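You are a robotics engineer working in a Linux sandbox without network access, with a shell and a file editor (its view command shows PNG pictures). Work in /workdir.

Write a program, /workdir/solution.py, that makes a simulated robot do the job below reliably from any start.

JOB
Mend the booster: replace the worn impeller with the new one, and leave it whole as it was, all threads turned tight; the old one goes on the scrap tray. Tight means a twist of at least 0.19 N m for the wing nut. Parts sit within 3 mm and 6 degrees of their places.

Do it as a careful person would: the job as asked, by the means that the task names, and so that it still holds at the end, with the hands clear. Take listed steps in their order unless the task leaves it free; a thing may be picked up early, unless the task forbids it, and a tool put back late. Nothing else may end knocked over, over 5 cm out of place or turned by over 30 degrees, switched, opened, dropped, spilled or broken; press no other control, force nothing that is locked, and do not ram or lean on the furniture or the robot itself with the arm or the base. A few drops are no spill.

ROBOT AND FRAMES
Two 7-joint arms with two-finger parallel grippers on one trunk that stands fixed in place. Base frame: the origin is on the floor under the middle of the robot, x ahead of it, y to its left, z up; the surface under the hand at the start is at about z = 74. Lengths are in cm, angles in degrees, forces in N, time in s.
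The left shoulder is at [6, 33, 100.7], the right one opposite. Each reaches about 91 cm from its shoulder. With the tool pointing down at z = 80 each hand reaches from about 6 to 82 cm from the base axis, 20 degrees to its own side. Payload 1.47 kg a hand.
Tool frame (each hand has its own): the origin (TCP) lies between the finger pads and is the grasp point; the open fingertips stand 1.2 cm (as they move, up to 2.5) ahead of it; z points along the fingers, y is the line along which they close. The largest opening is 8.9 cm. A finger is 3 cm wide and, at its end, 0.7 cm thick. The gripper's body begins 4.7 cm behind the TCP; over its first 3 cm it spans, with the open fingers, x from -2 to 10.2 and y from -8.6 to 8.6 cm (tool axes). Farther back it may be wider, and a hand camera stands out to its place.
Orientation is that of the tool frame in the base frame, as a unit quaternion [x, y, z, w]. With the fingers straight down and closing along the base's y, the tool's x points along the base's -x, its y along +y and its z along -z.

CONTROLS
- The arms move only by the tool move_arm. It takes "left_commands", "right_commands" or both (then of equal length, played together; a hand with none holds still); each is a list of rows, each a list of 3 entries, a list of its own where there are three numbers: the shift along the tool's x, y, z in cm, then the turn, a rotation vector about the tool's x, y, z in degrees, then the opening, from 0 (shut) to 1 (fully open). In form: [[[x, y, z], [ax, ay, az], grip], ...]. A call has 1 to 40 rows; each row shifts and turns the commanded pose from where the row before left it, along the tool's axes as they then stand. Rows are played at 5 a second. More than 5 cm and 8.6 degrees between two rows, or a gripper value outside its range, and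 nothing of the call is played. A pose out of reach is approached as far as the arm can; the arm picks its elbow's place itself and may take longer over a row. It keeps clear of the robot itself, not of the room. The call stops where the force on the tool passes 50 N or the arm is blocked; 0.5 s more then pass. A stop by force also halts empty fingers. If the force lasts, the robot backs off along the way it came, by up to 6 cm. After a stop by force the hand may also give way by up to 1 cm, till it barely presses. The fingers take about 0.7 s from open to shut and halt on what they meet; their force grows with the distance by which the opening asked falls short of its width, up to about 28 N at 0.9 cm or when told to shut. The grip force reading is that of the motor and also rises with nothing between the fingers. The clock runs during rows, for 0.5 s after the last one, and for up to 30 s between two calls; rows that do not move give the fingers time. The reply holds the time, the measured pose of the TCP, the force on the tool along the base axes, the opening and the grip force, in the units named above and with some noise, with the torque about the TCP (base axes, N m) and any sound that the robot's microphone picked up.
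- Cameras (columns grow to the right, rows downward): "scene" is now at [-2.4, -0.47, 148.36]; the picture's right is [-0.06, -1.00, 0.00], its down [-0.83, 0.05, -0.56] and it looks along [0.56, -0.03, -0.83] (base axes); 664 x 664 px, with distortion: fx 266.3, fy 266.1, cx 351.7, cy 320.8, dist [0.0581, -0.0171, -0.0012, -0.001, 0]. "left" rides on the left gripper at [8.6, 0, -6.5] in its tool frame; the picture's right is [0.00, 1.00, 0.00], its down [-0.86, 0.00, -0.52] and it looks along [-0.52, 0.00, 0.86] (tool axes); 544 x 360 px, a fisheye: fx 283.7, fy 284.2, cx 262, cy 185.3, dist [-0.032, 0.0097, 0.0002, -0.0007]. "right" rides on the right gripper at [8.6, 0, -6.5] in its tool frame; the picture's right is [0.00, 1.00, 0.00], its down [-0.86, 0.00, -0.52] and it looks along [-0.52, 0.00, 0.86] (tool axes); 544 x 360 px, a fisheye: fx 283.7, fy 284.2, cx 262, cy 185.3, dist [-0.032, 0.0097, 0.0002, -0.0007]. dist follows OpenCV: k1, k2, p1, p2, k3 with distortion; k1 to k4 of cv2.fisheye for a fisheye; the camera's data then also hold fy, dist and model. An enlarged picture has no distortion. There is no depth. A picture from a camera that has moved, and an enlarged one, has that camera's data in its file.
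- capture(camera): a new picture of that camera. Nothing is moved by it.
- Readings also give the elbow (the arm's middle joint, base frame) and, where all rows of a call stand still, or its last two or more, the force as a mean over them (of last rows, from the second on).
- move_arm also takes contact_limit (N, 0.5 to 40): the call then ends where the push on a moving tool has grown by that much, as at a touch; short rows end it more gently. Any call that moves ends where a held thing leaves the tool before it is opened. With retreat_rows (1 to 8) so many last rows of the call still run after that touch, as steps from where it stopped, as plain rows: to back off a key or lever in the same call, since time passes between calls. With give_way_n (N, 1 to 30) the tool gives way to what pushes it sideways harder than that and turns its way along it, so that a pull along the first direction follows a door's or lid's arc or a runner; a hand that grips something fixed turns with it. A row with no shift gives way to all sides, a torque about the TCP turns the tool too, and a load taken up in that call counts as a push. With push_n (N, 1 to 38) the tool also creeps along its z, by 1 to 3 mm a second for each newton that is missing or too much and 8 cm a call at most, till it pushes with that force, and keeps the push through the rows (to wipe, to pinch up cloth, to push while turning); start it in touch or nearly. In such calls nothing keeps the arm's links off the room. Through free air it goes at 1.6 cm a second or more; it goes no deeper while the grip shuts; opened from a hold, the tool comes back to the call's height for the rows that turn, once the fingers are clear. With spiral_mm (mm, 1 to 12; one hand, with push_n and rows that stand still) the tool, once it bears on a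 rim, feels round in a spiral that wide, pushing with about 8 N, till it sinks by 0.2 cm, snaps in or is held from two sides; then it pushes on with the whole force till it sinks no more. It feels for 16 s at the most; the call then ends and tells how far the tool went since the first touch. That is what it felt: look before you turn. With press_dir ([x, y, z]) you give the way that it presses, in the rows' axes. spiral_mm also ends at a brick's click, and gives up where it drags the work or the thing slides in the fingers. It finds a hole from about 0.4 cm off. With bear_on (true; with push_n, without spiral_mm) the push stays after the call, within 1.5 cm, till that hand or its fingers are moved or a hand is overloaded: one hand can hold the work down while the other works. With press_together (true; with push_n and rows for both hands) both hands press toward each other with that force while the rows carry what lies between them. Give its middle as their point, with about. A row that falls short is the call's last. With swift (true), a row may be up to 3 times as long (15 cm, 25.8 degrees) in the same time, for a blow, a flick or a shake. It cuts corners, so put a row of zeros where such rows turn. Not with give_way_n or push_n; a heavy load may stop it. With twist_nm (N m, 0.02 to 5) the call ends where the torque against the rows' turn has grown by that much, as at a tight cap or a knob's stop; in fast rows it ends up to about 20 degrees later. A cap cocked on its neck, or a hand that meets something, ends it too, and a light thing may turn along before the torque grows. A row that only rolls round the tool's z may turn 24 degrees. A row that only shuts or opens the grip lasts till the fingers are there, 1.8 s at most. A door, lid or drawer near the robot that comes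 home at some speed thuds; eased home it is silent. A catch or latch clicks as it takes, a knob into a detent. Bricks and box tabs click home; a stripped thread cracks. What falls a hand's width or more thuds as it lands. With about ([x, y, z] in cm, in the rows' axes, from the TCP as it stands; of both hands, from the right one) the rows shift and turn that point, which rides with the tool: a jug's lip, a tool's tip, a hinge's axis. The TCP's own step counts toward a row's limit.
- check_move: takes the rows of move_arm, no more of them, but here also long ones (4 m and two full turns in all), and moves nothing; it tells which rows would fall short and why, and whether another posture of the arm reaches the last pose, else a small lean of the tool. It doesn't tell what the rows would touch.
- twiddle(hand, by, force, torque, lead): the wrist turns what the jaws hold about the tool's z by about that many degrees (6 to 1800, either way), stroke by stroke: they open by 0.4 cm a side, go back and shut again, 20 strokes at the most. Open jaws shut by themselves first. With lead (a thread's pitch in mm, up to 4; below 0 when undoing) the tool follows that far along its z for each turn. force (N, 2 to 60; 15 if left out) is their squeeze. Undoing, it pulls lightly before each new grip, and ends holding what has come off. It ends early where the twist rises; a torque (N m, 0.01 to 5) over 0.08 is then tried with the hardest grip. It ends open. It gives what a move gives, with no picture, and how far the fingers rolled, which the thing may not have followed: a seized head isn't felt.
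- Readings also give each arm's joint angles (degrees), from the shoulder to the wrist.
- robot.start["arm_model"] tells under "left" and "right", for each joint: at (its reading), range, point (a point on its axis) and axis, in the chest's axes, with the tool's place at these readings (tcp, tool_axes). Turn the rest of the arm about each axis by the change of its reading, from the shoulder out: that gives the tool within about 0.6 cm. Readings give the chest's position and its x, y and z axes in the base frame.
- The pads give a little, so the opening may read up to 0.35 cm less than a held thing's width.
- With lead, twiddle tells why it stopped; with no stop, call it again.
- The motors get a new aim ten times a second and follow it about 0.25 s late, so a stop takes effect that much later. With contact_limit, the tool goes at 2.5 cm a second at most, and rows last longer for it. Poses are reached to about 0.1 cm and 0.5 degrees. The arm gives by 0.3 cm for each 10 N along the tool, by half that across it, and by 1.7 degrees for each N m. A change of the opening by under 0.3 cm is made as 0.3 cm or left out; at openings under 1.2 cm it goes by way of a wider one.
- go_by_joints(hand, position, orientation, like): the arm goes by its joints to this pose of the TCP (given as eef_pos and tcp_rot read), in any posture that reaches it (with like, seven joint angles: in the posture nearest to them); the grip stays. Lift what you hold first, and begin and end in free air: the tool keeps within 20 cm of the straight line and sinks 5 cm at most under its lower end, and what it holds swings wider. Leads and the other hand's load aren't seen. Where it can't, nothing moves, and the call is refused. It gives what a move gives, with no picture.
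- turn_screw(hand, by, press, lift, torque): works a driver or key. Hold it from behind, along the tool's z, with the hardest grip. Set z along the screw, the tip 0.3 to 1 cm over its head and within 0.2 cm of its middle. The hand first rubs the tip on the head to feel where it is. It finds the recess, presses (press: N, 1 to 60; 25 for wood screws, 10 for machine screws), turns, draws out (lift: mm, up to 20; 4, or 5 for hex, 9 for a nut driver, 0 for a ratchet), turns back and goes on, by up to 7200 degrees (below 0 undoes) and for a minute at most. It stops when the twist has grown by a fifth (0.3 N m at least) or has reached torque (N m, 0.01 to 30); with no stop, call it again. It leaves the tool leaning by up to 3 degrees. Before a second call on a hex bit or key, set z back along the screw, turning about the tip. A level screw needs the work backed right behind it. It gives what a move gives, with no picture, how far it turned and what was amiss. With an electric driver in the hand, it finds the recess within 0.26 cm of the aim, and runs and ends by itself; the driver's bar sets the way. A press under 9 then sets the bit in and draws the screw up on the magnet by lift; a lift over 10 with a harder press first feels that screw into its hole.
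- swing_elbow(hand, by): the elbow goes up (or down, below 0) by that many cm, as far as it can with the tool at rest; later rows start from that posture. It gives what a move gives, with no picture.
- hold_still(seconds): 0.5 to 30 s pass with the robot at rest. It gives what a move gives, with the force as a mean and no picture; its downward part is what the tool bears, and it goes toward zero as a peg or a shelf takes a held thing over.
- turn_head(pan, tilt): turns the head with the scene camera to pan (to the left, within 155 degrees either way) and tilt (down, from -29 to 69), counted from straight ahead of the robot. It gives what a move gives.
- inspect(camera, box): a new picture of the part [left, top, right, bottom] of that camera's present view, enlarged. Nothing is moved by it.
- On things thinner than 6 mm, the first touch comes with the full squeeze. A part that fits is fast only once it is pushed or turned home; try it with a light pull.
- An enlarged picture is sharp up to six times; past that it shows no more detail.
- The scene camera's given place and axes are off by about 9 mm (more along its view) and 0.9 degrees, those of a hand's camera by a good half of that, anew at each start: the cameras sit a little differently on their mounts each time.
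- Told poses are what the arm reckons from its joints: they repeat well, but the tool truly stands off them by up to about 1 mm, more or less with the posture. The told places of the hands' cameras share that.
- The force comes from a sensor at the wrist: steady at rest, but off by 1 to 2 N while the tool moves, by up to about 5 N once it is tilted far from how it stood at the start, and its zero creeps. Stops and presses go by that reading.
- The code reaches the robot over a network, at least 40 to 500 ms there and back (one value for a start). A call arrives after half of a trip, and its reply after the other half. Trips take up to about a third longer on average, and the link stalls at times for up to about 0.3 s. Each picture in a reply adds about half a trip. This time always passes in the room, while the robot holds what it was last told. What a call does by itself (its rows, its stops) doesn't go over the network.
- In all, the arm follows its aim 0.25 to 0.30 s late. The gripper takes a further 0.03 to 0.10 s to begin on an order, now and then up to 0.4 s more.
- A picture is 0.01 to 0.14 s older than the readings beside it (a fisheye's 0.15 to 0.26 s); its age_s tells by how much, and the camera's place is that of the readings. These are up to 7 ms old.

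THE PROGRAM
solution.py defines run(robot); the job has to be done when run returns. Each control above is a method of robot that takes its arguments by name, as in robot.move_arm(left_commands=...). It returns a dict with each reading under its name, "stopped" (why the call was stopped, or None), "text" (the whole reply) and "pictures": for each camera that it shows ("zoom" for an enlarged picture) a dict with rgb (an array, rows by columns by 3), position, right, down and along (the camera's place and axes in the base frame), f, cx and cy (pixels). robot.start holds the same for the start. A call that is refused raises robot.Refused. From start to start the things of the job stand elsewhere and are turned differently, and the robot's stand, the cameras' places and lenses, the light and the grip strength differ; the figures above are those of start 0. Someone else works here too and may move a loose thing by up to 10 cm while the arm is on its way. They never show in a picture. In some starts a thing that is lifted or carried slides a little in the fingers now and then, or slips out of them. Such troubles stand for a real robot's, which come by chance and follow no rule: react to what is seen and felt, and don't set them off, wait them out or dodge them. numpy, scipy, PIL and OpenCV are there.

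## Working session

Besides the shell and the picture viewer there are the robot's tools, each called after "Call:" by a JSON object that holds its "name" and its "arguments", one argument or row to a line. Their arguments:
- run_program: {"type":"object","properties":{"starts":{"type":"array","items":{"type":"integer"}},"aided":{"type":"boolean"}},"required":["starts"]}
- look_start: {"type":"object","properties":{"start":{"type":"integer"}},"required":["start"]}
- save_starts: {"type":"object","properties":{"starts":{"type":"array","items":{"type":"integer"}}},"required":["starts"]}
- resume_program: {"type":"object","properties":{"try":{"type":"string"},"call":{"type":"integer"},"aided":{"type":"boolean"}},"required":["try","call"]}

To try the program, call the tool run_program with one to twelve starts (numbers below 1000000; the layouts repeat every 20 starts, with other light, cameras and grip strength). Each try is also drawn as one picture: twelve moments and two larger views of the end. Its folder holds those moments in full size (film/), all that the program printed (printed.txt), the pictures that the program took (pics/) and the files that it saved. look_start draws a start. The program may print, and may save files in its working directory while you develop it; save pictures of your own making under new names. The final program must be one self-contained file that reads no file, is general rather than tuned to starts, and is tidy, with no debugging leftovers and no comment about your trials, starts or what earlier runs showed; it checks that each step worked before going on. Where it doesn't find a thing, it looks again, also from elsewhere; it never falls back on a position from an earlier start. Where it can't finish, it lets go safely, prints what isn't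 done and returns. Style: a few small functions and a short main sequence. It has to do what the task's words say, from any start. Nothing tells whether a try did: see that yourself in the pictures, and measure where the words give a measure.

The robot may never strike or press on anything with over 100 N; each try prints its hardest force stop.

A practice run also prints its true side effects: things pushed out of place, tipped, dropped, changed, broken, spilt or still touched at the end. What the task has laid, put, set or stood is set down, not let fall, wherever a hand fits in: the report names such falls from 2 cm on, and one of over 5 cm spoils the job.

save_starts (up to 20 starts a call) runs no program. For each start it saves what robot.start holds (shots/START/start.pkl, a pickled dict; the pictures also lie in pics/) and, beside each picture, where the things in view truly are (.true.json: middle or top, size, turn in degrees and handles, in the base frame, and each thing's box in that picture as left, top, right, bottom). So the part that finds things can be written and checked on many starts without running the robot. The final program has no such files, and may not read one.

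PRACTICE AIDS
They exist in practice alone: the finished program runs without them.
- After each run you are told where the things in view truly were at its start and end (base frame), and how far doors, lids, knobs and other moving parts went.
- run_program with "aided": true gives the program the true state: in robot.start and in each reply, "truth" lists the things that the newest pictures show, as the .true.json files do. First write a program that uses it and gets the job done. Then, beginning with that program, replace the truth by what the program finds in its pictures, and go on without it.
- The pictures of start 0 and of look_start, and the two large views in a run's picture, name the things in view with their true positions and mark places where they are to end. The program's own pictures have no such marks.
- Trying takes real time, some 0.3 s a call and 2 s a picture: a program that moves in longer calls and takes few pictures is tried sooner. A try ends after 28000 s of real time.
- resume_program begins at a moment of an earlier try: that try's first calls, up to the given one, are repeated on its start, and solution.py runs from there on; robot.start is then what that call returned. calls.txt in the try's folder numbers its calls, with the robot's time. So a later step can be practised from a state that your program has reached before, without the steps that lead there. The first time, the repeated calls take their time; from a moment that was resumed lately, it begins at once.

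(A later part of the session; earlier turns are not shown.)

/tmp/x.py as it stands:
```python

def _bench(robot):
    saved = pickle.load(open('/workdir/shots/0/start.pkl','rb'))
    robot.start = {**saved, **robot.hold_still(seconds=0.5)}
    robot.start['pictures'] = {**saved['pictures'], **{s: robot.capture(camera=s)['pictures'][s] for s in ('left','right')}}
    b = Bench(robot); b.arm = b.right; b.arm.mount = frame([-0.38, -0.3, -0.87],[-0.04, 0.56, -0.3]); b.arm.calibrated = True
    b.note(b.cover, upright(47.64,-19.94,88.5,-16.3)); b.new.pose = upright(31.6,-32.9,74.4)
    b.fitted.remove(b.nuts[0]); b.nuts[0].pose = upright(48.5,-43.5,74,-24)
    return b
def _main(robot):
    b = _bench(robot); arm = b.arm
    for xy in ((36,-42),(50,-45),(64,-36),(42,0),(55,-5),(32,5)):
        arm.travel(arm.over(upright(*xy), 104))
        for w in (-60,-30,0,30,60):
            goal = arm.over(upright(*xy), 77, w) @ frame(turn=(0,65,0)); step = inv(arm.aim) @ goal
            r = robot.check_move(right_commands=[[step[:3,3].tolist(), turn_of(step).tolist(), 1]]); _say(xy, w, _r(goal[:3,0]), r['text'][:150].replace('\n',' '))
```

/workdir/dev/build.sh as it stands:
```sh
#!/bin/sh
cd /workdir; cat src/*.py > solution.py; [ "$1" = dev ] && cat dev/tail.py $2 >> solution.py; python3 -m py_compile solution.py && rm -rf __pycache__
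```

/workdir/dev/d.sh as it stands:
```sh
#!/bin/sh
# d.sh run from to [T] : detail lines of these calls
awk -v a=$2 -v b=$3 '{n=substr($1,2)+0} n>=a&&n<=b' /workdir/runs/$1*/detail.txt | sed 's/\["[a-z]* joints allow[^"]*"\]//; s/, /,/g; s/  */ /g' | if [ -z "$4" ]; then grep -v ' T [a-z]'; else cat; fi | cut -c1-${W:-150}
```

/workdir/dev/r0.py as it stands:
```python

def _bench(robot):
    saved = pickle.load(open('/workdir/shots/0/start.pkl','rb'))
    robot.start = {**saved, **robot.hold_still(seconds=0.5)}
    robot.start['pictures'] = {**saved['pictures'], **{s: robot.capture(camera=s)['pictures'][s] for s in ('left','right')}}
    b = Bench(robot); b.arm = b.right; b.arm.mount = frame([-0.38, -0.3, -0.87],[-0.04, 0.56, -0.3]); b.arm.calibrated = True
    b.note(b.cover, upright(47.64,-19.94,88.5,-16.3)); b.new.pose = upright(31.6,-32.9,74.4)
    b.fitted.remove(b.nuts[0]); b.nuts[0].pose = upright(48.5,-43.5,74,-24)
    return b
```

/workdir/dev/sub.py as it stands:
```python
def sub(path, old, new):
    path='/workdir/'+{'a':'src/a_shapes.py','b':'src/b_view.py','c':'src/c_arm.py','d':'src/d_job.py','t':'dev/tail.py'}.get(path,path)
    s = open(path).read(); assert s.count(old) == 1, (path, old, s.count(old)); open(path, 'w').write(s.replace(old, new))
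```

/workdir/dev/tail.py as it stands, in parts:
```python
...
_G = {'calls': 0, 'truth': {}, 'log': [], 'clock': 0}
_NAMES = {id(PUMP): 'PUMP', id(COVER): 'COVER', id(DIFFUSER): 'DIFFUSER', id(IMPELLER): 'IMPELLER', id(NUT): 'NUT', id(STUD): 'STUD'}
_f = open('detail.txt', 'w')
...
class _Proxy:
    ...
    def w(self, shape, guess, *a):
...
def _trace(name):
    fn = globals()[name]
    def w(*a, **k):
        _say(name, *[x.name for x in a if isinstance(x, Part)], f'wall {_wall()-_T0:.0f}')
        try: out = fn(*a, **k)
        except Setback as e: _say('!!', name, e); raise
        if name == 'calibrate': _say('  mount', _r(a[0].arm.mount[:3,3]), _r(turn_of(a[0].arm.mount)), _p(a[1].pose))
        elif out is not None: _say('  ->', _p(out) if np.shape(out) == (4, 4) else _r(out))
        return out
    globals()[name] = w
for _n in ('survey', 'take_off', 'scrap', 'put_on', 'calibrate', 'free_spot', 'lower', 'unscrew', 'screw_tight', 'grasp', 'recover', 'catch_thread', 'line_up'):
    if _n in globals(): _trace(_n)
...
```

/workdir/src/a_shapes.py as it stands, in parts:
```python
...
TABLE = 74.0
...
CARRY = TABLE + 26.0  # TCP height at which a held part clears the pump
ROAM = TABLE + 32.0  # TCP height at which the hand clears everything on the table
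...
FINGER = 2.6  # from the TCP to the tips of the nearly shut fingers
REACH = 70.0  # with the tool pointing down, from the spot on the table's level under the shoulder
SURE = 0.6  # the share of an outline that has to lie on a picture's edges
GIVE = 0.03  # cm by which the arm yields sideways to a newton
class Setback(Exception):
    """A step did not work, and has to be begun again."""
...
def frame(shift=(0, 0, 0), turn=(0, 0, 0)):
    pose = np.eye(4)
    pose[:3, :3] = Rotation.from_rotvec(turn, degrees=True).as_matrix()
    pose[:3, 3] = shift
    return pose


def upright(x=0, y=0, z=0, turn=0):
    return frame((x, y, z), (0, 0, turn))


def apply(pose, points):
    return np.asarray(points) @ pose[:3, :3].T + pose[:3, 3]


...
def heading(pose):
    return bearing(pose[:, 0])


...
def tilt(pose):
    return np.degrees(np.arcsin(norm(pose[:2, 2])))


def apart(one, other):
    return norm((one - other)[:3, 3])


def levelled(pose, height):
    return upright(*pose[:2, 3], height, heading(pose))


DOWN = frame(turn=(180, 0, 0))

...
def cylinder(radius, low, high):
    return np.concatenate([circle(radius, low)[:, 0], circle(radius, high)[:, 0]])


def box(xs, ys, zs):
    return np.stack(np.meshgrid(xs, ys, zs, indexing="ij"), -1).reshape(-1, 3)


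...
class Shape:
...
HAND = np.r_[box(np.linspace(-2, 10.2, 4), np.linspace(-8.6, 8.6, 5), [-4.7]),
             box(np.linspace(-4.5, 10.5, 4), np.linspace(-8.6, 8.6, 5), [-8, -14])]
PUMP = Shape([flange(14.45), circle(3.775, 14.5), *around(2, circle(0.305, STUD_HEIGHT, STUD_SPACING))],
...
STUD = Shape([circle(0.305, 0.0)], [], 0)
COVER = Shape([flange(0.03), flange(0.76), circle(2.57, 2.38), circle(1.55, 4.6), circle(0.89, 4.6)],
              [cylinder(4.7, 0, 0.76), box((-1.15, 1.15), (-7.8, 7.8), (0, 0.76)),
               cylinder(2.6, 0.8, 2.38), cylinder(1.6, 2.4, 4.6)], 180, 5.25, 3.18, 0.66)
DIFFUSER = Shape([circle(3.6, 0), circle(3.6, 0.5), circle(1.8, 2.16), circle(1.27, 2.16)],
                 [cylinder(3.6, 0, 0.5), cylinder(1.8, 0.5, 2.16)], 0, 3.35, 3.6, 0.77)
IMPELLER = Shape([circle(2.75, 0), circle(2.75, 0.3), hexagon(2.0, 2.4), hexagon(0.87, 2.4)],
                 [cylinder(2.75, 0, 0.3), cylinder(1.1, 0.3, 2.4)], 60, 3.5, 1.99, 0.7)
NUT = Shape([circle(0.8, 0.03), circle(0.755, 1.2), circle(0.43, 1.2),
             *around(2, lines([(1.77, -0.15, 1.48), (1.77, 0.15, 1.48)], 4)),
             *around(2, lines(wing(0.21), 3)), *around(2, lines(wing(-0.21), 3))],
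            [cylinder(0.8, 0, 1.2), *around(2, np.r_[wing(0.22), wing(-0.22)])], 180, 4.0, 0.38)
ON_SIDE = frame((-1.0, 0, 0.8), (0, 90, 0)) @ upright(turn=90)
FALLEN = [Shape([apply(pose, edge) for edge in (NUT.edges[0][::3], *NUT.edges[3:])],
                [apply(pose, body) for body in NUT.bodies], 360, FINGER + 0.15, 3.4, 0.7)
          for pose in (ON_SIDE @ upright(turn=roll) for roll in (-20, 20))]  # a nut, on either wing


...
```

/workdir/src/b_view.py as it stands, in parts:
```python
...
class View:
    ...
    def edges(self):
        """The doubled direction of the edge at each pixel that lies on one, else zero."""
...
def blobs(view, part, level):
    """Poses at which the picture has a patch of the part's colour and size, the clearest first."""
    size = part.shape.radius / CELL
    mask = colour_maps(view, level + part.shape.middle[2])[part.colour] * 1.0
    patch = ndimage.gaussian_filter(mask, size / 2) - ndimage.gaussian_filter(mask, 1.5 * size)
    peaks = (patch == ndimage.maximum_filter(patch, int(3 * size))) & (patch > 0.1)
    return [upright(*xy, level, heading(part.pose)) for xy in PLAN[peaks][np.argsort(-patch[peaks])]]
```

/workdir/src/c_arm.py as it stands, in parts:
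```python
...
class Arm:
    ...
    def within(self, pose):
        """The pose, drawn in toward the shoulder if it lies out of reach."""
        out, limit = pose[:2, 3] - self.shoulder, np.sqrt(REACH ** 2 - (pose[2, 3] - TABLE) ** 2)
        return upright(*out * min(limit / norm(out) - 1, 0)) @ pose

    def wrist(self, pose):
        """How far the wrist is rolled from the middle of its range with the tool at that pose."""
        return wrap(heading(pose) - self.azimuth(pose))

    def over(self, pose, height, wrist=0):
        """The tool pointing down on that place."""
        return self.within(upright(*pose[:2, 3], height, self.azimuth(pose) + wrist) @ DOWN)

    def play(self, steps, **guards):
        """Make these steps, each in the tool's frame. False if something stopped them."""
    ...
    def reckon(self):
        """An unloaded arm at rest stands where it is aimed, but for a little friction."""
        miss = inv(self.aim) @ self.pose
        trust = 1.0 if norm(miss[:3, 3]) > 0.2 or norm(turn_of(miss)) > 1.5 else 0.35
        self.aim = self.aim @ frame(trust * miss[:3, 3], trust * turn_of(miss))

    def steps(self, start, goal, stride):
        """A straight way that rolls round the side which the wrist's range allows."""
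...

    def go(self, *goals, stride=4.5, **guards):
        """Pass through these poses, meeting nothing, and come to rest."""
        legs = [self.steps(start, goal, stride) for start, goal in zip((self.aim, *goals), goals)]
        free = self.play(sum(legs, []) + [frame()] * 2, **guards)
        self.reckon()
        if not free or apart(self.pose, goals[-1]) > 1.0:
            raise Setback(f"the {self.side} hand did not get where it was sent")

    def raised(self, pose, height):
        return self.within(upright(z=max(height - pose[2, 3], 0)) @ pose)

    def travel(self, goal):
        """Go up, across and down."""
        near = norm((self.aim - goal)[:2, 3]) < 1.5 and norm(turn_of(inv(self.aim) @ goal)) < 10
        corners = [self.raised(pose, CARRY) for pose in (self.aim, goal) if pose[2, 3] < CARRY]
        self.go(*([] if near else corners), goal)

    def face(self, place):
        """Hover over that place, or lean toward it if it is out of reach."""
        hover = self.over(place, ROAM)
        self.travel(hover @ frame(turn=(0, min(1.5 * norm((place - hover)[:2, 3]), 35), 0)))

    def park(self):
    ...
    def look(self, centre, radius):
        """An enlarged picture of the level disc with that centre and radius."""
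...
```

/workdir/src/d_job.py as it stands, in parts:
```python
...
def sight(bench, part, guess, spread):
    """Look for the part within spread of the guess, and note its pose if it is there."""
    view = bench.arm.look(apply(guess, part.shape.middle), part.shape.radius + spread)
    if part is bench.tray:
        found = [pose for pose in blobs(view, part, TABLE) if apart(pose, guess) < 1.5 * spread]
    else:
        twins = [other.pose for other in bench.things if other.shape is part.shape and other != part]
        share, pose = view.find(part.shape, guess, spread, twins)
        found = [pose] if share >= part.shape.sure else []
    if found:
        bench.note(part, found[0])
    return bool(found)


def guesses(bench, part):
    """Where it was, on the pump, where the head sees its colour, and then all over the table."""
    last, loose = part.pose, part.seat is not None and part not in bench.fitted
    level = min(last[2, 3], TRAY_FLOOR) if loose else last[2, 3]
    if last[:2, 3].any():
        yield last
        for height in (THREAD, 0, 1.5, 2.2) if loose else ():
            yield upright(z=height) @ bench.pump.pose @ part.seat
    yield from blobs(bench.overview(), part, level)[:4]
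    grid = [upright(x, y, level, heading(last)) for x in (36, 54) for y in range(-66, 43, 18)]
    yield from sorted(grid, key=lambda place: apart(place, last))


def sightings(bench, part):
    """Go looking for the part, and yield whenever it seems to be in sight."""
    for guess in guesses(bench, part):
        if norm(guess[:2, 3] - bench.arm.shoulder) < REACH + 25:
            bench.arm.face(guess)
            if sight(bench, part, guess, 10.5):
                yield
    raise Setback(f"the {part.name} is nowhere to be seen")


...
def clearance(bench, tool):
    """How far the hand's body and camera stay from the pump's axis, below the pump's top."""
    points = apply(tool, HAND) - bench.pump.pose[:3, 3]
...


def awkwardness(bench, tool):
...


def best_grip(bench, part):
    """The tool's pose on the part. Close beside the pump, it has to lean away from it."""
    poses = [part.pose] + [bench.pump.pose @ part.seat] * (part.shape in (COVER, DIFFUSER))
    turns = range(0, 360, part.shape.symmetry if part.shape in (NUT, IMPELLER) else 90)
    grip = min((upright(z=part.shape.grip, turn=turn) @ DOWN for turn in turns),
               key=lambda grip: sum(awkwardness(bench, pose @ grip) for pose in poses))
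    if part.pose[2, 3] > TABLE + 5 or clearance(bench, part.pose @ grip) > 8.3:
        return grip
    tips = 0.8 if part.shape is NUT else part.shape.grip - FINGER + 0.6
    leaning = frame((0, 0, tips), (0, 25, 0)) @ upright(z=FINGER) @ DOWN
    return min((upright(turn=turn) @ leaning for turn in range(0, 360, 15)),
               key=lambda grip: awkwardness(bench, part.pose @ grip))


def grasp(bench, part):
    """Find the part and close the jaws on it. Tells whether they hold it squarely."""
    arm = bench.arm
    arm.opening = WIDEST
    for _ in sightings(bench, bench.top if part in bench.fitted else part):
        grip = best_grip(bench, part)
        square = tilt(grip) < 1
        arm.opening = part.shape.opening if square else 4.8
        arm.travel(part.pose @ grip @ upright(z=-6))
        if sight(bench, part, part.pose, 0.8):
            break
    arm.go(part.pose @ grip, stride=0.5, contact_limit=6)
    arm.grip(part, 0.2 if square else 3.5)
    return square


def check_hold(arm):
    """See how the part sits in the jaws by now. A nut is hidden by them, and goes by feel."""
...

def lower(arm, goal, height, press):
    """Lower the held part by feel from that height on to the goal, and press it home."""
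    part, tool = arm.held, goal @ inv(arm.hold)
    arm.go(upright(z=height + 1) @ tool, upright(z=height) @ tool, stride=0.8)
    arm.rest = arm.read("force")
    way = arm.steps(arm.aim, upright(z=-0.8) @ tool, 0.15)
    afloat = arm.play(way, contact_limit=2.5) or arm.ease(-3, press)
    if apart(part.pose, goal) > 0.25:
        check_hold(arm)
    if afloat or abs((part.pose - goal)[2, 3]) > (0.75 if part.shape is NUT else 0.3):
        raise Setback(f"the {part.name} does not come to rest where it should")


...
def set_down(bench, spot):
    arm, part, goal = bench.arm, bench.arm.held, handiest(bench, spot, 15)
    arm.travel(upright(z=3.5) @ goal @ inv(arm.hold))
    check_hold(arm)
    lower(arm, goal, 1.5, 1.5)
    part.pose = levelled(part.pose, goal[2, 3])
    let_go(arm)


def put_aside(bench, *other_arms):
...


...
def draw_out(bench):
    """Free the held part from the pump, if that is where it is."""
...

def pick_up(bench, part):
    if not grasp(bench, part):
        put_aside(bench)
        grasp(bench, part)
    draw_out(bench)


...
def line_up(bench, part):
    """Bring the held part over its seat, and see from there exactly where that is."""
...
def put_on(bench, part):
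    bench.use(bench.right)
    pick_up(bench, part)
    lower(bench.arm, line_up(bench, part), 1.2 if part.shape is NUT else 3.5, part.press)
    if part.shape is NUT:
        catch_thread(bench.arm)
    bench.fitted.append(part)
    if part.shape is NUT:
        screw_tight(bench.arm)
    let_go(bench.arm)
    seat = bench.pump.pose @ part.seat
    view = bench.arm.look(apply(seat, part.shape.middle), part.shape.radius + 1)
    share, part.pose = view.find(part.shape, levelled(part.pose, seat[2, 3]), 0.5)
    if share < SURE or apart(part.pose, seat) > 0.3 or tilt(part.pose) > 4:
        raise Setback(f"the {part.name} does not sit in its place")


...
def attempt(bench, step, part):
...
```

```bash
cd /workdir/dev && python3 - <<'E'
from sub import sub
sub('a','''FALLEN = [Shape([apply(pose, edge) for edge in (NUT.edges[0][::3], *NUT.edges[3:])],
                [apply(pose, body) for body in NUT.bodies], 360, FINGER + 0.15, 3.4, 0.7)
          for pose in (ON_SIDE @ upright(turn=roll) for roll in (-20, 20))]  # a nut, on either wing
''','''FALLEN_NUT = Shape([apply(ON_SIDE, edge) for edge in (NUT.edges[0][::3], *NUT.edges[3:])],
                   [apply(ON_SIDE, body) for body in NUT.bodies], 360, FINGER, NUT.width)
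''')
sub('a','''             box(np.linspace(-4.5, 10.5, 4), np.linspace(-8.6, 8.6, 5), [-8, -14])]''',
'''             box(np.linspace(-4.5, 10.5, 4), np.linspace(-8.6, 8.6, 5), [-8, -14]),
             cylinder(6, -20, -WRIST - 4)]''')
sub('a','''REACH = 70.0  # with the tool pointing down, from the spot on the table's level under the shoulder
''','''WRIST = 24.7  # from the TCP back to the wrist
REACH = 70.0  # from the shoulder to the wrist
FLANK = 50.0  # the hands roam no farther to the side, where the room has not been seen
''')
sub('c','''        out, limit = pose[:2, 3] - self.shoulder, np.sqrt(REACH ** 2 - (pose[2, 3] - TABLE) ** 2)
        return upright(*out * min(limit / norm(out) - 1, 0)) @ pose
''','''        wrist = apply(pose, (0, 0, -WRIST)) - (*self.shoulder, TABLE + WRIST)
        out, limit = wrist[:2], np.sqrt(REACH ** 2 - wrist[2] ** 2)
        return upright(*out * min(limit / norm(out) - 1, 0)) @ pose
''')
sub('c','stride=4.5','stride=3.0')
sub('c','''        hover = self.over(place, ROAM)
        self.travel(hover @ frame(turn=(0, min(1.5 * norm((place - hover)[:2, 3]), 35), 0)))
''','''        hover = self.over(upright(*place[:2, 3].clip((26, -FLANK), (None, FLANK))), ROAM)
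        ahead = (inv(hover) @ place)[0, 3]
        self.travel(hover @ frame(turn=(0, np.clip(1.5 * ahead, 0, 35), 0)))
'''.replace('(None, FLANK)','(99, FLANK)'))
sub('d','''def guesses(bench, part):''','''def sight_fallen(bench, nut, guess):
    """Look closely at each brass patch near the guess, for a nut that lies on its side."""
    nut.shape = FALLEN_NUT
    for patch in blobs(bench.arm.look(guess[:3, 3], 12), nut, guess[2, 3])[:4]:
        if apart(patch, guess) < 14 and sight(bench, nut, patch, 0.75):
            return True
    nut.shape = NUT
    return False


def guesses(bench, part):''')
sub('d','''    grid = [upright(x, y, level, heading(last)) for x in (36, 54) for y in range(-66, 43, 18)]
    yield from sorted(grid, key=lambda place: apart(place, last))
''','''    lattice = np.arange(-81, 82, 18)
    grid = [upright(x, y, level, heading(last))
            for x, y, _ in box(lattice, lattice, [0]) + bench.pump.pose[:3, 3]
            if 20 < x < 74 and -74 < y < 50]
    yield from sorted(grid, key=lambda place: apart(place, last))
''')
sub('d','''        yield last
''','''        yield levelled(last, last[2, 3])
''')
sub('d','''            if sight(bench, part, guess, 10.5):
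                yield
''','''            nut = part in bench.nuts
            part.shape = NUT if nut else part.shape
            if sight(bench, part, guess, 10.5) or nut and sight_fallen(bench, part, guess):
                yield
''')
sub('d','''    poses = [part.pose] + [bench.pump.pose @ part.seat] * (part.shape in (COVER, DIFFUSER))
    turns = range(0, 360, part.shape.symmetry if part.shape in (NUT, IMPELLER) else 90)
    grip = min((upright(z=part.shape.grip, turn=turn) @ DOWN for turn in turns),
               key=lambda grip: sum(awkwardness(bench, pose @ grip) for pose in poses))
    if part.pose[2, 3] > TABLE + 5 or clearance(bench, part.pose @ grip) > 8.3:
        return grip
    tips = 0.8 if part.shape is NUT else part.shape.grip - FINGER + 0.6
    leaning = frame((0, 0, tips), (0, 25, 0)) @ upright(z=FINGER) @ DOWN
    return min((upright(turn=turn) @ leaning for turn in range(0, 360, 15)),
               key=lambda grip: awkwardness(bench, part.pose @ grip))
''','''    shape, by_collar = part.shape, part.shape in (COVER, DIFFUSER)
    poses = [part.pose] + [bench.pump.pose @ part.seat] * by_collar
    plain = upright(1.0 if shape is FALLEN_NUT else 0, 0, shape.grip) @ DOWN
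    grip = min(turned(plain, 90 if by_collar else shape.symmetry),
               key=lambda grip: sum(awkwardness(bench, pose @ grip) for pose in poses))
    if part.pose[2, 3] > TABLE + 5 or clearance(bench, part.pose @ grip) > 8.3:
        return grip, False
    tips = 0.8 if shape is NUT else shape.grip - FINGER + 0.6
    leaning = frame((0, 0, tips), (0, 25, 0)) @ upright(z=FINGER) @ DOWN
    return min(turned(leaning, 15), key=lambda grip: awkwardness(bench, part.pose @ grip)), True
''')
sub('d','''    """The tool's pose on the part. Close beside the pump, it has to lean away from it."""''',
'''    """The tool's pose on the part, and whether it is a makeshift that leans away from the pump."""''')
sub('a','''DOWN = frame''','''def turned(pose, step):
    return [upright(turn=turn) @ pose for turn in range(0, 360, step)]


DOWN = frame''')
sub('d','''    """Find the part and close the jaws on it. Tells whether they hold it squarely."""''',
'''    """Find the part and close the jaws on it. Tells whether the grip is a makeshift."""''')
sub('d','''        grip = best_grip(bench, part)
        square = tilt(grip) < 1
        arm.opening = part.shape.opening if square else 4.8
        arm.travel(part.pose @ grip @ upright(z=-6))
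        if sight(bench, part, part.pose, 0.8):
            break
    arm.go(part.pose @ grip, stride=0.5, contact_limit=6)
    arm.grip(part, 0.2 if square else 3.5)
    return square
''','''        grip, makeshift = best_grip(bench, part)
        rough = makeshift or part.shape is FALLEN_NUT
        arm.opening = 5.0 if rough else part.shape.opening
        approach(bench, part.pose @ grip @ upright(z=-6))
        if sight(bench, part, part.pose, 0.75):
            break
    way = arm.steps(arm.aim, upright(z=-0.6 * rough) @ part.pose @ grip, 0.5)
    if not arm.play([*way, frame(), frame()], contact_limit=6):
        arm.play([upright(z=-0.3), frame()])
    arm.reckon()
    if apart(arm.pose, part.pose @ grip) > (1.0 if rough else 0.4):
        raise Setback(f"something keeps the jaws from the {part.name}")
    arm.grip(part, 3.5 if rough else 0.2)
    return makeshift
''')
sub('d','''def best_grip(bench, part):''','''def approach(bench, tool):
    """Bring the hand to that pose; down past the pump, it goes slowly and by feel."""
    if clearance(bench, tool) < 11:
        bench.arm.travel(bench.arm.raised(tool, CARRY))
        bench.arm.go(tool, contact_limit=10)
    else:
        bench.arm.travel(tool)


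def best_grip(bench, part):''')
sub('d','''        found = [pose] if share >= part.shape.sure else []
''','''        pose = levelled(pose, guess[2, 3]) if part.shape is FALLEN_NUT else pose
        found = [pose] if share >= part.shape.sure else []
''')
sub('d','''def lower(arm, goal, height, press):''','''def lower(arm, goal, height, press, leeway):''')
sub('d','''> (0.75 if part.shape is NUT else 0.3):''','''> leeway:''')
sub('d','''    arm.travel(upright(z=3.5) @ goal @ inv(arm.hold))
    check_hold(arm)
    lower(arm, goal, 1.5, 1.5)
''','''    approach(bench, upright(z=4) @ goal @ inv(arm.hold))
    check_hold(arm)
    lower(arm, goal, 2.2, 1.5, 1.8)
''')
sub('d','''    lower(bench.arm, line_up(bench, part), 1.2 if part.shape is NUT else 3.5, part.press)
''','''    height, leeway = (1.2, 0.75) if part.shape is NUT else (3.5, 0.3)
    lower(bench.arm, line_up(bench, part), height, part.press, leeway)
''')
sub('d','''def pick_up(bench, part):
    if not grasp(bench, part):
        put_aside(bench)
        grasp(bench, part)
    draw_out(bench)
''','''def stand_up(bench):
    """Set a fallen nut down so far tipped toward its foot that it rights itself."""
    arm, nut = bench.arm, bench.arm.held
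    nut.shape, arm.hold = NUT, arm.hold @ ON_SIDE @ frame(turn=(25, 0, 0))
    put_aside(bench)


def pick_up(bench, part):
    for _ in range(4):
        if grasp(bench, part):
            put_aside(bench)
        elif part.shape is FALLEN_NUT:
            stand_up(bench)
        else:
            return draw_out(bench)
    raise Setback(f"the {part.name} offers no good grip")
''')
sub('t',"id(STUD): 'STUD'}","id(STUD): 'STUD', id(FALLEN_NUT): 'FALLEN_NUT'}")
sub('t',"'line_up')","'line_up', 'stand_up')")
sub('t',"    globals()[name] = w","    w.__name__ = name; globals()[name] = w")
E
python3 - <<'E'
from rec import *
hold=inv(upright(1,0,2.6)@DOWN)@ON_SIDE@frame(turn=(25,0,0)); tool=inv(hold); print(tool, np.degrees(np.arccos(-tool[2,2])))
print(apply(tool,HAND)[:,2].min(), apply(tool,[(-1.5,0,2.5)]))
E
cat > x1.py <<'E'
def _main(robot):
    b = _bench(robot); print(attempt(b, take_off, b.nuts[0]))
E
cat r0.py x1.py > /tmp/x.py; ./build.sh dev /tmp/x.py
```

```text
[[ 0.   -1.    0.   -0.  ]
 [ 0.42 -0.   -0.91  2.48]
 [ 0.91  0.    0.42  1.05]
 [ 0.    0.    0.    1.  ]] 115.0
-16.515088131237924 [[-0.   -0.42  0.75]]
```

```bash
cd /workdir/dev && sed -i 's/ON_SIDE @ frame(turn=(25, 0, 0))/ON_SIDE @ frame(turn=(-25, 0, 0))/' ../src/d_job.py && python3 - <<'E'
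from rec import *
hold=inv(upright(1,0,2.6)@DOWN)@ON_SIDE@frame(turn=(-25,0,0)); tool=inv(hold); print(tool, np.degrees(np.arccos(-tool[2,2])))
print(apply(tool,HAND)[:,2].min(), apply(tool,[(-1.5,0,2.5)]))
E
./build.sh dev /tmp/x.py
```

```text
[[ 0.   -1.    0.   -0.  ]
 [-0.42 -0.   -0.91  0.79]
 [ 0.91 -0.   -0.42  2.57]
 [ 0.    0.    0.    1.  ]] 65.0
1.8758894974672313 [[-0.   -0.85  0.16]]
```

Call:
{"name": "resume_program", "arguments": {
  "try": "018_start0",
  "call": 84,
  "aided": true
}}

```text
start 0: the program ran to its end; ended at 1343 s after 610 calls; force stops 0; side effects: none; picture: runs/021_start0/film.png
truly, at the start (base frame, cm): booster pump middle [47.8, -20.0, 82.2], turned -106.0 degrees; new impeller middle [31.6, -32.9, 75.6], turned -86.0 degrees; casing cover middle [47.7, -19.9, 90.8], turned -106.0 degrees; wing nut middle [49.4, -13.6, 90.3], turned -106.0 degrees; wing nut middle [45.9, -26.3, 90.3], turned -106.0 degrees; scrap tray middle [38.9, 23.0, 75.1], turned -162.0 degrees; spares tray middle [31.6, -32.9, 74.7], turned -86.0 degrees
truly, at the end (base frame, cm): booster pump middle [47.8, -20.0, 82.2], turned -106.0 degrees; new impeller middle [31.6, -32.9, 75.6], turned -86.0 degrees; diffuser middle [47.6, -20.0, 89.0], turned -106.0 degrees; casing cover middle [47.6, -20.0, 90.8], turned -106.0 degrees; wing nut middle [49.4, -13.6, 90.3], turned -106.0 degrees; worn impeller middle [47.6, -20.0, 88.0], turned -106.0 degrees; scrap tray middle [38.9, 23.0, 75.1], turned -162.0 degrees; pump leaflet middle [71.5, -12.0, 87.3], turned -87.0 degrees; spares tray middle [31.6, -32.9, 74.7], turned -86.0 degrees
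Setback: the right wing nut slipped out.
  return _methods._mean(a, axis=axis, dtype=dtype,
  ret = um.true_divide(
Setback: the right wing nut is nowhere to be seen.
Setback: the right wing nut is nowhere to be seen.
Setback: the right wing nut is nowhere to be seen.
Setback: the right wing nut is nowhere to be seen.
Setback: the right wing nut is nowhere to be seen.
False
t wing nut is nowhere to be seen
[131 409s] !! take_off the right wing nut is nowhere to be seen
[251 643s] !! grasp the right wing nut is nowhere to be seen
[251 643s] !! take_off the right wing nut is nowhere to be seen
[370 879s] !! grasp the right wing nut is nowhere to be seen
[370 879s] !! take_off the right wing nut is nowhere to be seen
[489 1102s] !! grasp the right wing nut is nowhere to be seen
[489 1102s] !! take_off the right wing nut is nowhere to be seen
[607 1334s] !! grasp the right wing nut is nowhere to be seen
[607 1334s] !! take_off the right wing nut is nowhere to be seen
```

```bash
cd /workdir; W=190 dev/d.sh 021 1 200 T | grep -v -E "T (worn|casing|diff|booster|new|scrap|spares|pump)" | sed 's/T \[[^]]*\] w/w/' | head -90
```

```text
[1 187s] T wing nut [49.4,-13.6,90.3] -106.0 0 89.3
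[1 187s] T wing nut [51.8,-32.5,74.8] 145.0 90 73.4
[3 187s] take_off right wing nut wall 3
[3 187s] grasp right wing nut wall 3
[4 190s] r 10 [48.57,-43.5,106.15] [-0.2,0.1] h-13.6 F [-0.2,-0.7,-0.4] w 8.87 0.0 J7 0.8 
[5 190s] find NUT pic 0 0.41 [51.52,-32.6,73.23] [3.7,8.8] h7.9 d [-1.67,11.18,-0.77] [1.1,9.6,31.6]
[7 190s] find FALLEN_NUT pic 2 0.68 [51.86,-32.49,73.89] [-13.4,-6.8] h58.2 d [0.1,0.06,-0.11] [-6.1,-15.2,80.8]
[8 197s] r 13 [54.4,-35.23,82.41] [0.0,24.9] h-46.9 F [-0.7,-0.6,-0.2] w 4.96 0.2 J7 27.8 
[9 197s] find FALLEN_NUT pic 3 0.85 [51.6,-32.32,73.65] [-19.5,0.5] h56.5 d [0.01,0.3,-0.35] [-19.5,0.8,-1.5]
[10 203s] r 16 {'contact_limit': 6} [52.53,-33.27,76.69] [0.0,25.1] h-48.4 F [-0.1,-0.3,0.2] w 4.96 0.1 J7 27.3 ['stopped in row 16 (right hand): the force on the tool c
[11 204s] r 2 [52.63,-33.42,76.92] [0.0,25.0] h-48.5 F [-0.3,-0.8,-0.7] w 4.96 0.0 J7 27.4 
[12 205s] r 1 [52.64,-33.4,76.94] [0.0,25.0] h-48.5 F [-0.3,-0.5,-0.5] w 1.72 27.6 J7 27.4 
[12 205s] T wing nut [52.3,-32.4,74.8] 118.0 86 73.5
[12 205s] -> 1.0
[12 205s] free_spot right wing nut wall 25
[13 205s] -> [46.75,-50.5,74.0] [0.0,0.0] h0.0
[14 210s] r 24 [48.04,-51.18,85.7] [0.0,24.8] h-30.3 F [-0.2,-0.8,0.1] w 0.0 22.5 J7 1.7 ['stopped in row 21 (right hand): the held thing left the tool; the commanded po
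[14 210s] T wing nut [68.6,-34.9,75.3] -22.0 81 73.4
[14 210s] !! take_off the right wing nut slipped out
[14 210s] recover wall 34
[15 212s] r 7 [50.23,-52.44,91.09] [-0.0,24.9] h-30.3 F [-0.1,-0.3,-0.6] w 1.0 0.0 J7 1.9 
[15 212s] T wing nut [71.8,-33.6,74.8] -66.0 90 73.4
[16 214s] r 7 [50.19,-52.46,106.03] [-0.1,24.8] h-30.3 F [-0.5,-0.3,-0.4] w 8.87 0.0 J7 2.9 
[17 218s] r 13 [47.66,-19.93,105.99] [0.0,0.2] h17.1 F [-0.2,-0.1,-0.9] w 8.87 0.1 J7 -1.0 
[18 218s] find COVER pic 5 0.82 [47.63,-19.94,88.5] [-0.0,0.0] h-15.6 d [-0.01,-0.0,-0.0] [-0.0,0.0,0.7]
[18 218s] take_off right wing nut wall 43
[18 218s] grasp right wing nut wall 43
[19 223s] r 13 [46.76,-49.99,106.0] [0.2,-0.2] h-22.4 F [-0.4,-0.3,-0.4] w 8.87 0.2 J7 0.9 
[20 223s] find NUT pic 6 0.14 [37.04,-40.01,74.0] [-0.0,0.0] h34.5 d [7.56,12.1,-0.0] [-0.0,0.0,-40.3]
[22 227s] r 10 [45.88,-26.27,105.99] [-0.1,-0.1] h9.4 F [-0.3,-0.8,-0.3] w 8.87 0.0 J7 -1.0 
[23 227s] find NUT pic 8 0.31 [42.48,-30.02,90.05] [-0.0,-0.0] h-51.7 d [-2.24,-4.5,0.0] [-0.0,-0.0,-36.1]
[25 227s] find FALLEN_NUT pic 10 0.63 [41.09,-29.69,88.35] [10.5,-12.8] h-158.3 d [-0.29,0.35,-1.7] [20.1,4.6,127.0]
[26 237s] r 24 [40.16,-30.11,98.54] [-0.1,0.1] h-158.4 F [0.2,-0.8,-0.3] w 4.96 0.0 J7 152.4 
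[27 237s] find FALLEN_NUT pic 11 0.32 [40.67,-29.56,90.05] [-0.0,0.0] h-4.3 d [0.34,-0.28,-0.0] [-0.0,-0.0,154.0]
[28 244s] r 24 [45.91,-26.33,106.03] [-0.1,-0.1] h9.8 F [-0.4,-0.7,-0.5] w 4.96 0.1 J7 -1.4 
[29 244s] find NUT pic 12 0.30 [42.55,-26.21,89.3] [0.0,-0.0] h-17.0 d [-3.21,-0.8,-0.0] [0.0,-0.0,-1.3]
[31 244s] find FALLEN_NUT pic 14 0.62 [40.7,-29.71,88.09] [2.8,-25.8] h-163.7 d [0.36,0.08,-1.21] [1.6,-25.9,-4.6]
[32 254s] r 24 [39.66,-30.0,97.85] [-0.1,0.1] h-163.4 F [-0.1,-0.1,-0.6] w 4.96 0.0 J7 156.9 
[33 254s] find FALLEN_NUT pic 15 0.27 [40.89,-28.95,89.3] [-0.0,-0.0] h-2.6 d [-0.4,-0.67,0.0] [0.0,-0.0,161.1]
[34 261s] r 24 [45.92,-26.22,106.03] [-0.0,0.0] h9.8 F [-0.3,-0.5,-0.4] w 4.96 0.1 J7 -1.2 
[35 261s] find NUT pic 16 0.34 [52.83,-23.28,90.8] [0.0,-0.0] h18.4 d [5.9,4.78,-0.0] [0.0,-0.0,34.0]
[37 261s] find FALLEN_NUT pic 18 0.55 [40.52,-29.43,88.37] [-23.3,6.3] h-150.2 d [1.23,-0.18,-2.43] [-23.9,3.5,14.6]
[38 261s] find FALLEN_NUT pic 19 0.48 [47.49,-20.12,90.77] [2.2,-8.5] h130.2 d [-0.53,0.8,-0.03] [-2.9,-8.8,-65.8]
[39 261s] find FALLEN_NUT pic 20 0.38 [49.52,-14.55,90.8] [-0.0,0.0] h76.5 d [0.14,0.53,-0.0] [-0.0,0.0,-119.8]
[40 270s] r 3 [45.89,-26.33,106.01] [-0.0,0.0] h9.8 F [-0.3,-0.4,-0.4] w 4.96 0.1 J7 -1.3 
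[41 270s] find NUT pic 21 0.37 [44.26,-25.74,91.5] [-0.0,0.0] h-9.7 d [-1.68,0.11,-0.0] [-0.0,0.0,5.9]
[43 270s] find FALLEN_NUT pic 23 0.33 [41.67,-29.59,91.5] [0.0,0.0] h56.5 d [0.73,0.4,0.0] [0.0,-0.0,-139.8]
[44 270s] find FALLEN_NUT pic 24 0.46 [47.81,-20.37,91.5] [-0.0,-0.0] h121.7 d [-0.12,0.68,-0.0] [-0.0,0.0,-74.6]
[45 270s] find FALLEN_NUT pic 25 0.47 [49.71,-15.16,91.5] [-0.0,-0.0] h83.9 d [0.22,0.62,-0.0] [-0.0,0.0,-112.4]
[47 280s] r 8 [31.26,-32.28,106.02] [-0.3,0.2] h1.8 F [-0.5,-0.4,-0.6] w 4.96 0.1 J7 -0.6 
[48 280s] find NUT pic 27 0.48 [30.37,-26.96,71.91] [-5.8,-6.8] h-174.9 d [-0.64,-5.32,-2.09] [-6.5,-6.2,-11.5]
[50 280s] find FALLEN_NUT pic 29 0.36 [32.07,-32.08,74.0] [0.0,0.0] h-16.2 d [-0.57,-0.79,0.0] [-0.0,0.0,147.5]
[51 287s] r 13 [63.52,-26.2,106.02] [0.1,0.1] h6.4 F [-0.2,-0.8,-1.0] w 4.96 0.1 J7 1.2 
[52 287s] find NUT pic 30 0.39 [68.28,-20.02,74.0] [0.0,-0.0] h-116.2 d [-6.33,-4.64,0.0] [0.0,-0.0,47.5]
[54 287s] find FALLEN_NUT pic 32 0.44 [64.0,-25.39,74.13] [-12.4,4.3] h-1.1 d [0.65,0.47,0.13] [-8.8,-16.7,162.1]
[55 287s] find FALLEN_NUT pic 33 0.43 [75.0,-29.56,74.0] [-0.0,-0.0] h128.4 d [0.81,0.09,0.0] [-0.0,-0.0,-67.9]
[56 296s] r 15 [26.02,-33.62,105.96] [0.3,0.0] h-1.1 F [-0.3,-0.5,-0.3] w 4.96 0.2 J7 0.1 
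[57 296s] find NUT pic 34 0.31 [8.83,-37.83,74.0] [-0.0,0.0] h-131.7 d [10.98,1.3,-0.0] [-0.0,0.0,32.0]
[59 296s] find FALLEN_NUT pic 36 0.33 [31.59,-31.54,74.0] [-0.0,0.0] h-36.7 d [-1.01,-0.44,0.0] [-0.0,0.0,127.0]
[60 302s] r 6 [25.99,-23.72,106.0] [-0.0,-0.1] h25.0 F [-0.2,-0.5,-0.5] w 4.96 0.0 J7 -8.1 
[61 302s] find NUT pic 37 0.35 [28.68,-26.56,74.0] [-0.0,-0.0] h-176.2 d [-8.51,5.41,0.0] [-0.0,0.0,-12.5]
[63 302s] find FALLEN_NUT pic 39 0.31 [29.6,-31.78,74.0] [-0.0,0.0] h-13.5 d [0.78,0.33,0.0] [-0.0,-0.0,150.2]
[64 309s] r 11 [38.58,-47.05,106.02] [-0.4,0.0] h-23.4 F [-0.5,-0.5,-0.9] w 4.96 0.0 J7 4.7 
[65 309s] find NUT pic 40 0.35 [36.69,-37.79,74.0] [-0.0,-0.0] h74.5 d [8.32,4.28,0.0] [-0.0,-0.0,-0.2]
[67 313s] r 9 [56.63,-46.94,106.0] [0.2,0.3] h-15.5 F [-0.3,-0.7,-0.8] w 4.96 0.1 J7 -1.1 
[68 313s] find NUT pic 42 0.08 [64.71,-37.0,74.0] [-0.0,-0.0] h130.1 d [11.71,-5.18,-0.0] [-0.0,-0.0,55.3]
[70 317s] r 9 [38.65,-50.0,105.99] [0.1,-10.5] h-27.4 F [-0.4,-0.2,-0.9] w 4.96 0.1 J7 6.2 
[71 317s] find NUT pic 44 0.18 [37.37,-68.38,74.0] [0.0,0.0] h-13.6 d [-3.64,0.31,0.0] [0.0,-0.0,-88.3]
[73 322s] r 8 [56.68,-50.04,105.99] [-0.1,-7.1] h-18.4 F [-0.1,-0.2,-0.6] w 4.96 0.1 J7 -0.8 
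[74 322s] find NUT pic 46 0.26 [49.63,-69.73,73.35] [4.2,-7.1] h88.7 d [-6.46,5.5,-0.65] [5.0,-6.5,14.2]
[76 327s] r 12 [38.58,-28.93,106.04] [-0.2,0.0] h7.2 F [0.0,-0.9,-0.8] w 4.96 0.1 J7 -1.1 
[77 327s] find NUT pic 48 0.40 [44.69,-25.6,74.0] [0.0,0.0] h161.3 d [4.82,-4.97,0.0] [0.0,0.0,86.6]
[79 327s] find FALLEN_NUT pic 50 0.42 [32.0,-33.77,74.0] [0.0,0.0] h-136.8 d [-0.26,0.88,-0.0] [0.0,0.0,26.9]
[80 333s] r 9 [56.6,-28.95,106.05] [0.2,-0.2] h4.8 F [-0.5,-0.6,-0.6] w 4.96 0.0 J7 -0.2 
[81 333s] find NUT pic 51 0.28 [65.69,-25.69,74.0] [0.0,0.0] h119.2 d [5.52,-7.88,0.0] [0.0,0.0,44.5]
[83 333s] find FALLEN_NUT pic 53 0.31 [64.87,-24.55,74.0] [-0.0,-0.0] h52.7 d [0.69,0.11,-0.0] [-0.0,0.0,-143.6]
[84 340s] r 14 [25.92,-46.92,106.0] [0.1,0.1] h-34.8 F [-0.1,-0.5,-0.9] w 4.96 0.0 J7 11.1 
[85 340s] find NUT pic 54 0.43 [21.68,-41.29,74.0] [0.0,0.0] h39.9 d [5.73,0.48,0.0] [0.0,-0.0,-34.9]
[87 344s] r 4 [26.02,-49.97,105.99] [-0.1,-8.2] h-40.5 F [-0.3,-0.6,-1.2] w 4.96 0.1 J7 13.6 
[88 344s] find NUT pic 56 0.21 [14.95,-55.38,74.0] [-0.0,-0.0] h95.9 d [7.73,8.0,-0.0] [-0.0,-0.0,21.1]
[90 349s] r 10 [26.01,-28.93,106.05] [-0.1,0.2] h11.2 F [0.1,-0.8,-1.1] w 4.96 0.1 J7 -3.5 
[91 349s] find NUT pic 58 0.28 [11.56,-33.02,74.0] [0.0,0.0] h81.8 d [-6.31,7.68,-0.0] [0.0,0.0,7.1]
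[93 349s] find FALLEN_NUT pic 60 0.35 [30.05,-32.93,74.0] [0.0,0.0] h-173.5 d [0.65,-0.26,0.0] [0.0,0.0,-9.8]
[94 349s] find FALLEN_NUT pic 61 0.28 [20.2,-29.86,73.82] [-10.9,21.4] h-67.9 d [0.43,1.29,-0.18] [-26.2,7.0,96.3]
[95 356s] r 10 [38.65,-10.9,106.02] [-0.0,-0.1] h34.2 F [-0.5,-0.4,-0.7] w 4.96 0.1 J7 -4.9 
[96 356s] find NUT pic 62 0.34 [44.89,-17.93,74.0] [-0.0,0.0] h69.4 d [-5.1,-7.88,-0.0] [-0.0,0.0,-5.3]
[98 361s] r 8 [56.6,-10.97,106.08] [-0.3,-0.2] h23.4 F [-0.5,-0.2,-0.8] w 4.96 0.1 J7 2.8 
[99 361s] find NUT pic 64 0.39 [65.7,-9.26,74.0] [-0.0,0.0] h69.4 d [4.01,-8.31,0.0] [-0.0,0.0,-5.3]
[101 361s] find FALLEN_NUT pic 66 0.36 [68.49,-10.87,74.0] [-0.0,0.0] h163.2 d [0.59,0.22,-0.0] [-0.0,0.0,-33.1]
[102 368s] r 13 [26.0,-10.96,106.03] [0.2,-0.1] h47.6 F [-0.4,-0.5,-0.7] w 4.96 0.1 J7 -12.5 
```

```bash
cd /workdir/dev; cat slides.py; python3 slides.py 016 017 018 | cut -c1-150 | head -70
```

```text
"""slides.py run... : changes of the held part's true place in the jaws"""
import sys, re, glob, numpy as np
for d in sorted(sum([glob.glob(f'/workdir/runs/{a}*') for a in sys.argv[1:]], [])):
    tool=None; last=None
    for l in open(d+'/detail.txt'):
        m=re.match(r'\[(\d+) (\d+)s\]\s+([lr]) (\d+) (?:\{.*?\})? ?\[(.*?)\] \[(.*?)\] h(\S+) .* w (\S+) (\S+)',l)
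        if m:
            if tool and tool['side']!=m[3] and float(m[9])<15: continue
            tool=dict(n=int(m[1]),t=m[2],side=m[3],rows=m[4],p=np.array(eval(m[5])),h=float(m[7]),w=float(m[8]),f=float(m[9]))
            if tool['f']<15: last=None
            if 'left the tool' in l or 'heard' in l: print(d[-11:],tool['n'],l[l.rindex('['):].strip()[:90])
            continue
        m=re.match(r'\[(\d+) \d+s\]\s+T (.*?) \[(.*?)\] (\S+) (\S+) (\S+)',l)
        if m and tool and tool['f']>15 and tool['w']>.2:
            name={0:'wing',2:'impeller',3:'cover',4:'diffuser'}[round(tool['w'])] if round(tool['w']) in (0,2,3,4) else 'zz'
            c=np.array(eval(m[3]))-tool['p']
            if name in m[2] and np.hypot(*c[:2])<2:
                a=np.radians(tool['h']); v=np.array([c[0]*np.cos(a)+c[1]*np.sin(a),-c[0]*np.sin(a)+c[1]*np.cos(a),c[2],(float(m[4])-tool['h']),float(m[5])])
                if last is not None:
                    dv=v-last[0]; dv[3]=(dv[3]+180)%360-180
                    if abs(dv[:3]).max()>.19 or abs(dv[3:]).max()>2.5: print(d[-11:],tool['n'],tool['t'],m[2],'rows',tool['rows'],'z',last[1],'->',tool['p'][2],'d',dv.round(2).tolist())
                last=(v,tool['p'][2])
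016_start12 173 319 diffuser rows 17 z 93.57 -> 80.37 d [0.04, -0.07, -0.0, 3.0, 0.0]
/016_start5 88 178 wing nut rows 8 z 93.31 -> 93.38 d [0.23, -0.12, 0.03, -0.2, 0.0]
/016_start5 106 217 wing nut rows 8 z 93.68 -> 93.75 d [0.2, -0.07, 0.03, -0.2, 0.0]
/016_start5 111 225 wing nut rows 8 z 93.77 -> 93.81 d [0.2, -0.12, -0.04, 0.5, 0.0]
/016_start9 58 144 wing nut rows 8 z 93.87 -> 93.84 d [-0.11, -0.2, 0.03, 0.0, 0.0]
/017_start0 177 335 worn impeller rows 14 z 93.36 -> 105.93 d [-0.01, 0.05, -0.47, 1.1, 0.0]
/017_start0 187 ['heard: thud', 'stopped in row 10 (right hand): the held thing left the tool; the command
017_start12 178 ['heard: thud', 'stopped in row 9 (right hand): the held thing left the tool; the commande
017_start13 135 275 casing cover rows 21 z 96.43 -> 82.21 d [-0.05, 0.02, -0.38, 1.2, 0.0]
017_start13 275 472 casing cover rows 3 z 95.75 -> 99.97 d [0.08, -0.11, -0.12, 1.0, -4.0]
017_start13 279 480 casing cover rows 6 z 82.24 -> 80.35 d [-0.11, -0.21, -0.01, 0.5, -4.0]
017_start14 118 ['stopped in row 4 (right hand): the held thing left the tool; the commanded pose is now t
/017_start4 118 ['stopped in row 4 (right hand): the held thing left the tool; the commanded pose is now t
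/017_start5 89 185 wing nut rows 8 z 93.64 -> 93.69 d [0.28, -0.01, 0.05, -0.4, 0.0]
/017_start5 95 198 wing nut rows 8 z 93.7 -> 93.75 d [0.21, -0.01, 0.05, -0.4, 0.0]
/017_start5 348 604 wing nut rows 8 z 93.95 -> 93.87 d [-0.21, 0.07, -0.02, 0.0, 0.0]
/017_start6 176 373 worn impeller rows 15 z 93.2 -> 105.95 d [0.01, -0.0, -0.25, 0.2, 2.0]
/017_start6 252 506 casing cover rows 16 z 79.19 -> 100.72 d [0.0, 0.0, -0.73, -0.8, 1.0]
/017_start8 104 254 wing nut rows 8 z 93.94 -> 94.02 d [-0.06, 0.21, 0.02, -0.2, 0.0]
/018_start0 68 ['heard: thud', 'stopped in row 19 (right hand): the held thing left the tool; the command
/018_start0 80 ['stopped in row 4 (right hand): the held thing left the tool; the commanded pose is now t
018_start12 165 326 diffuser rows 15 z 93.44 -> 80.7 d [-0.06, -0.07, 0.04, 4.0, 0.0]
018_start12 214 ['stopped in row 4 (left hand): the held thing left the tool; the commanded pose is now th
018_start12 312 ['stopped in row 4 (right hand): the held thing left the tool; the commanded pose is now t
018_start13 145 310 casing cover rows 21 z 96.59 -> 82.92 d [-0.05, -0.02, -0.53, 0.8, 1.0]
018_start13 166 344 diffuser rows 17 z 94.18 -> 80.76 d [0.03, 0.04, 0.02, 5.4, 0.0]
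018_start13 211 423 new impeller rows 7 z 97.0 -> 93.93 d [-0.07, -0.03, -0.63, -0.2, 1.0]
018_start13 239 450 new impeller rows 5 z 90.97 -> 90.2 d [-0.07, -0.02, 0.77, -0.1, 0.0]
018_start13 341 652 wing nut rows 11 z 78.01 -> 100.58 d [-0.08, 0.11, -0.37, -0.2, -1.0]
018_start14 189 398 worn impeller rows 19 z 92.93 -> 81.53 d [0.05, 0.0, -0.5, -0.1, 0.0]
018_start15 106 279 wing nut rows 8 z 93.86 -> 93.94 d [-0.2, -0.1, 0.02, 0.3, 0.0]
018_start16 209 ['stopped in row 5 (right hand): the held thing left the tool; the commanded pose is now t
018_start16 263 479 diffuser rows 16 z 77.54 -> 98.01 d [0.02, -0.01, 0.03, 4.6, 0.0]
018_start17 126 ['stopped in row 4 (right hand): the held thing left the tool; the commanded pose is now t
018_start17 187 363 diffuser rows 14 z 94.41 -> 80.95 d [0.05, -0.09, -0.04, -3.7, 0.0]
018_start17 254 489 new impeller rows 19 z 77.92 -> 96.85 d [-0.05, 0.09, -0.63, -0.2, 1.0]
018_start17 276 511 new impeller rows 1 z 90.97 -> 90.61 d [-0.02, -0.0, 0.36, 0.6, 0.0]
018_start17 280 514 new impeller rows 1 z 90.61 -> 90.24 d [0.03, 0.01, 0.37, -0.8, 0.0]
018_start17 306 557 diffuser rows 15 z 77.41 -> 97.89 d [0.02, 0.0, 0.02, -3.3, 0.0]
018_start17 398 ['heard: thud', 'stopped in row 12 (right hand): the held thing left the tool; the command
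018_start19 338 683 wing nut rows 14 z 95.34 -> 94.12 d [0.04, 0.08, 0.02, 0.0, -3.0]
/018_start4 192 ['heard: thud', 'stopped in row 9 (right hand): the held thing left the tool; the commande
/018_start4 227 463 worn impeller rows 15 z 79.35 -> 81.4 d [-0.03, -0.03, -0.35, -1.0, -2.0]
/018_start4 230 468 worn impeller rows 16 z 79.49 -> 79.39 d [-0.06, 0.01, 0.1, -1.0, -4.0]
/018_start4 237 ['stopped in row 15 (right hand): the held thing left the tool; the commanded pose is now 
/018_start4 265 530 new impeller rows 19 z 77.83 -> 96.71 d [0.01, 0.06, -0.68, 0.5, 1.0]
/018_start4 313 590 diffuser rows 16 z 97.98 -> 97.98 d [-0.01, -1.02, -4.6, -14.0, 9.0]
/018_start4 316 ['stops so far: 1, the hardest at 50 N', 'stopped in row 1 (right hand): the held thing le
/018_start4 426 ['stops so far: 1, the hardest at 50 N', 'stopped in row 4 (right hand): the held thing le
/018_start6 292 622 wing nut rows 1 z 94.16 -> 94.77 d [0.04, -0.0, -0.31, 0.0, 0.0]
```

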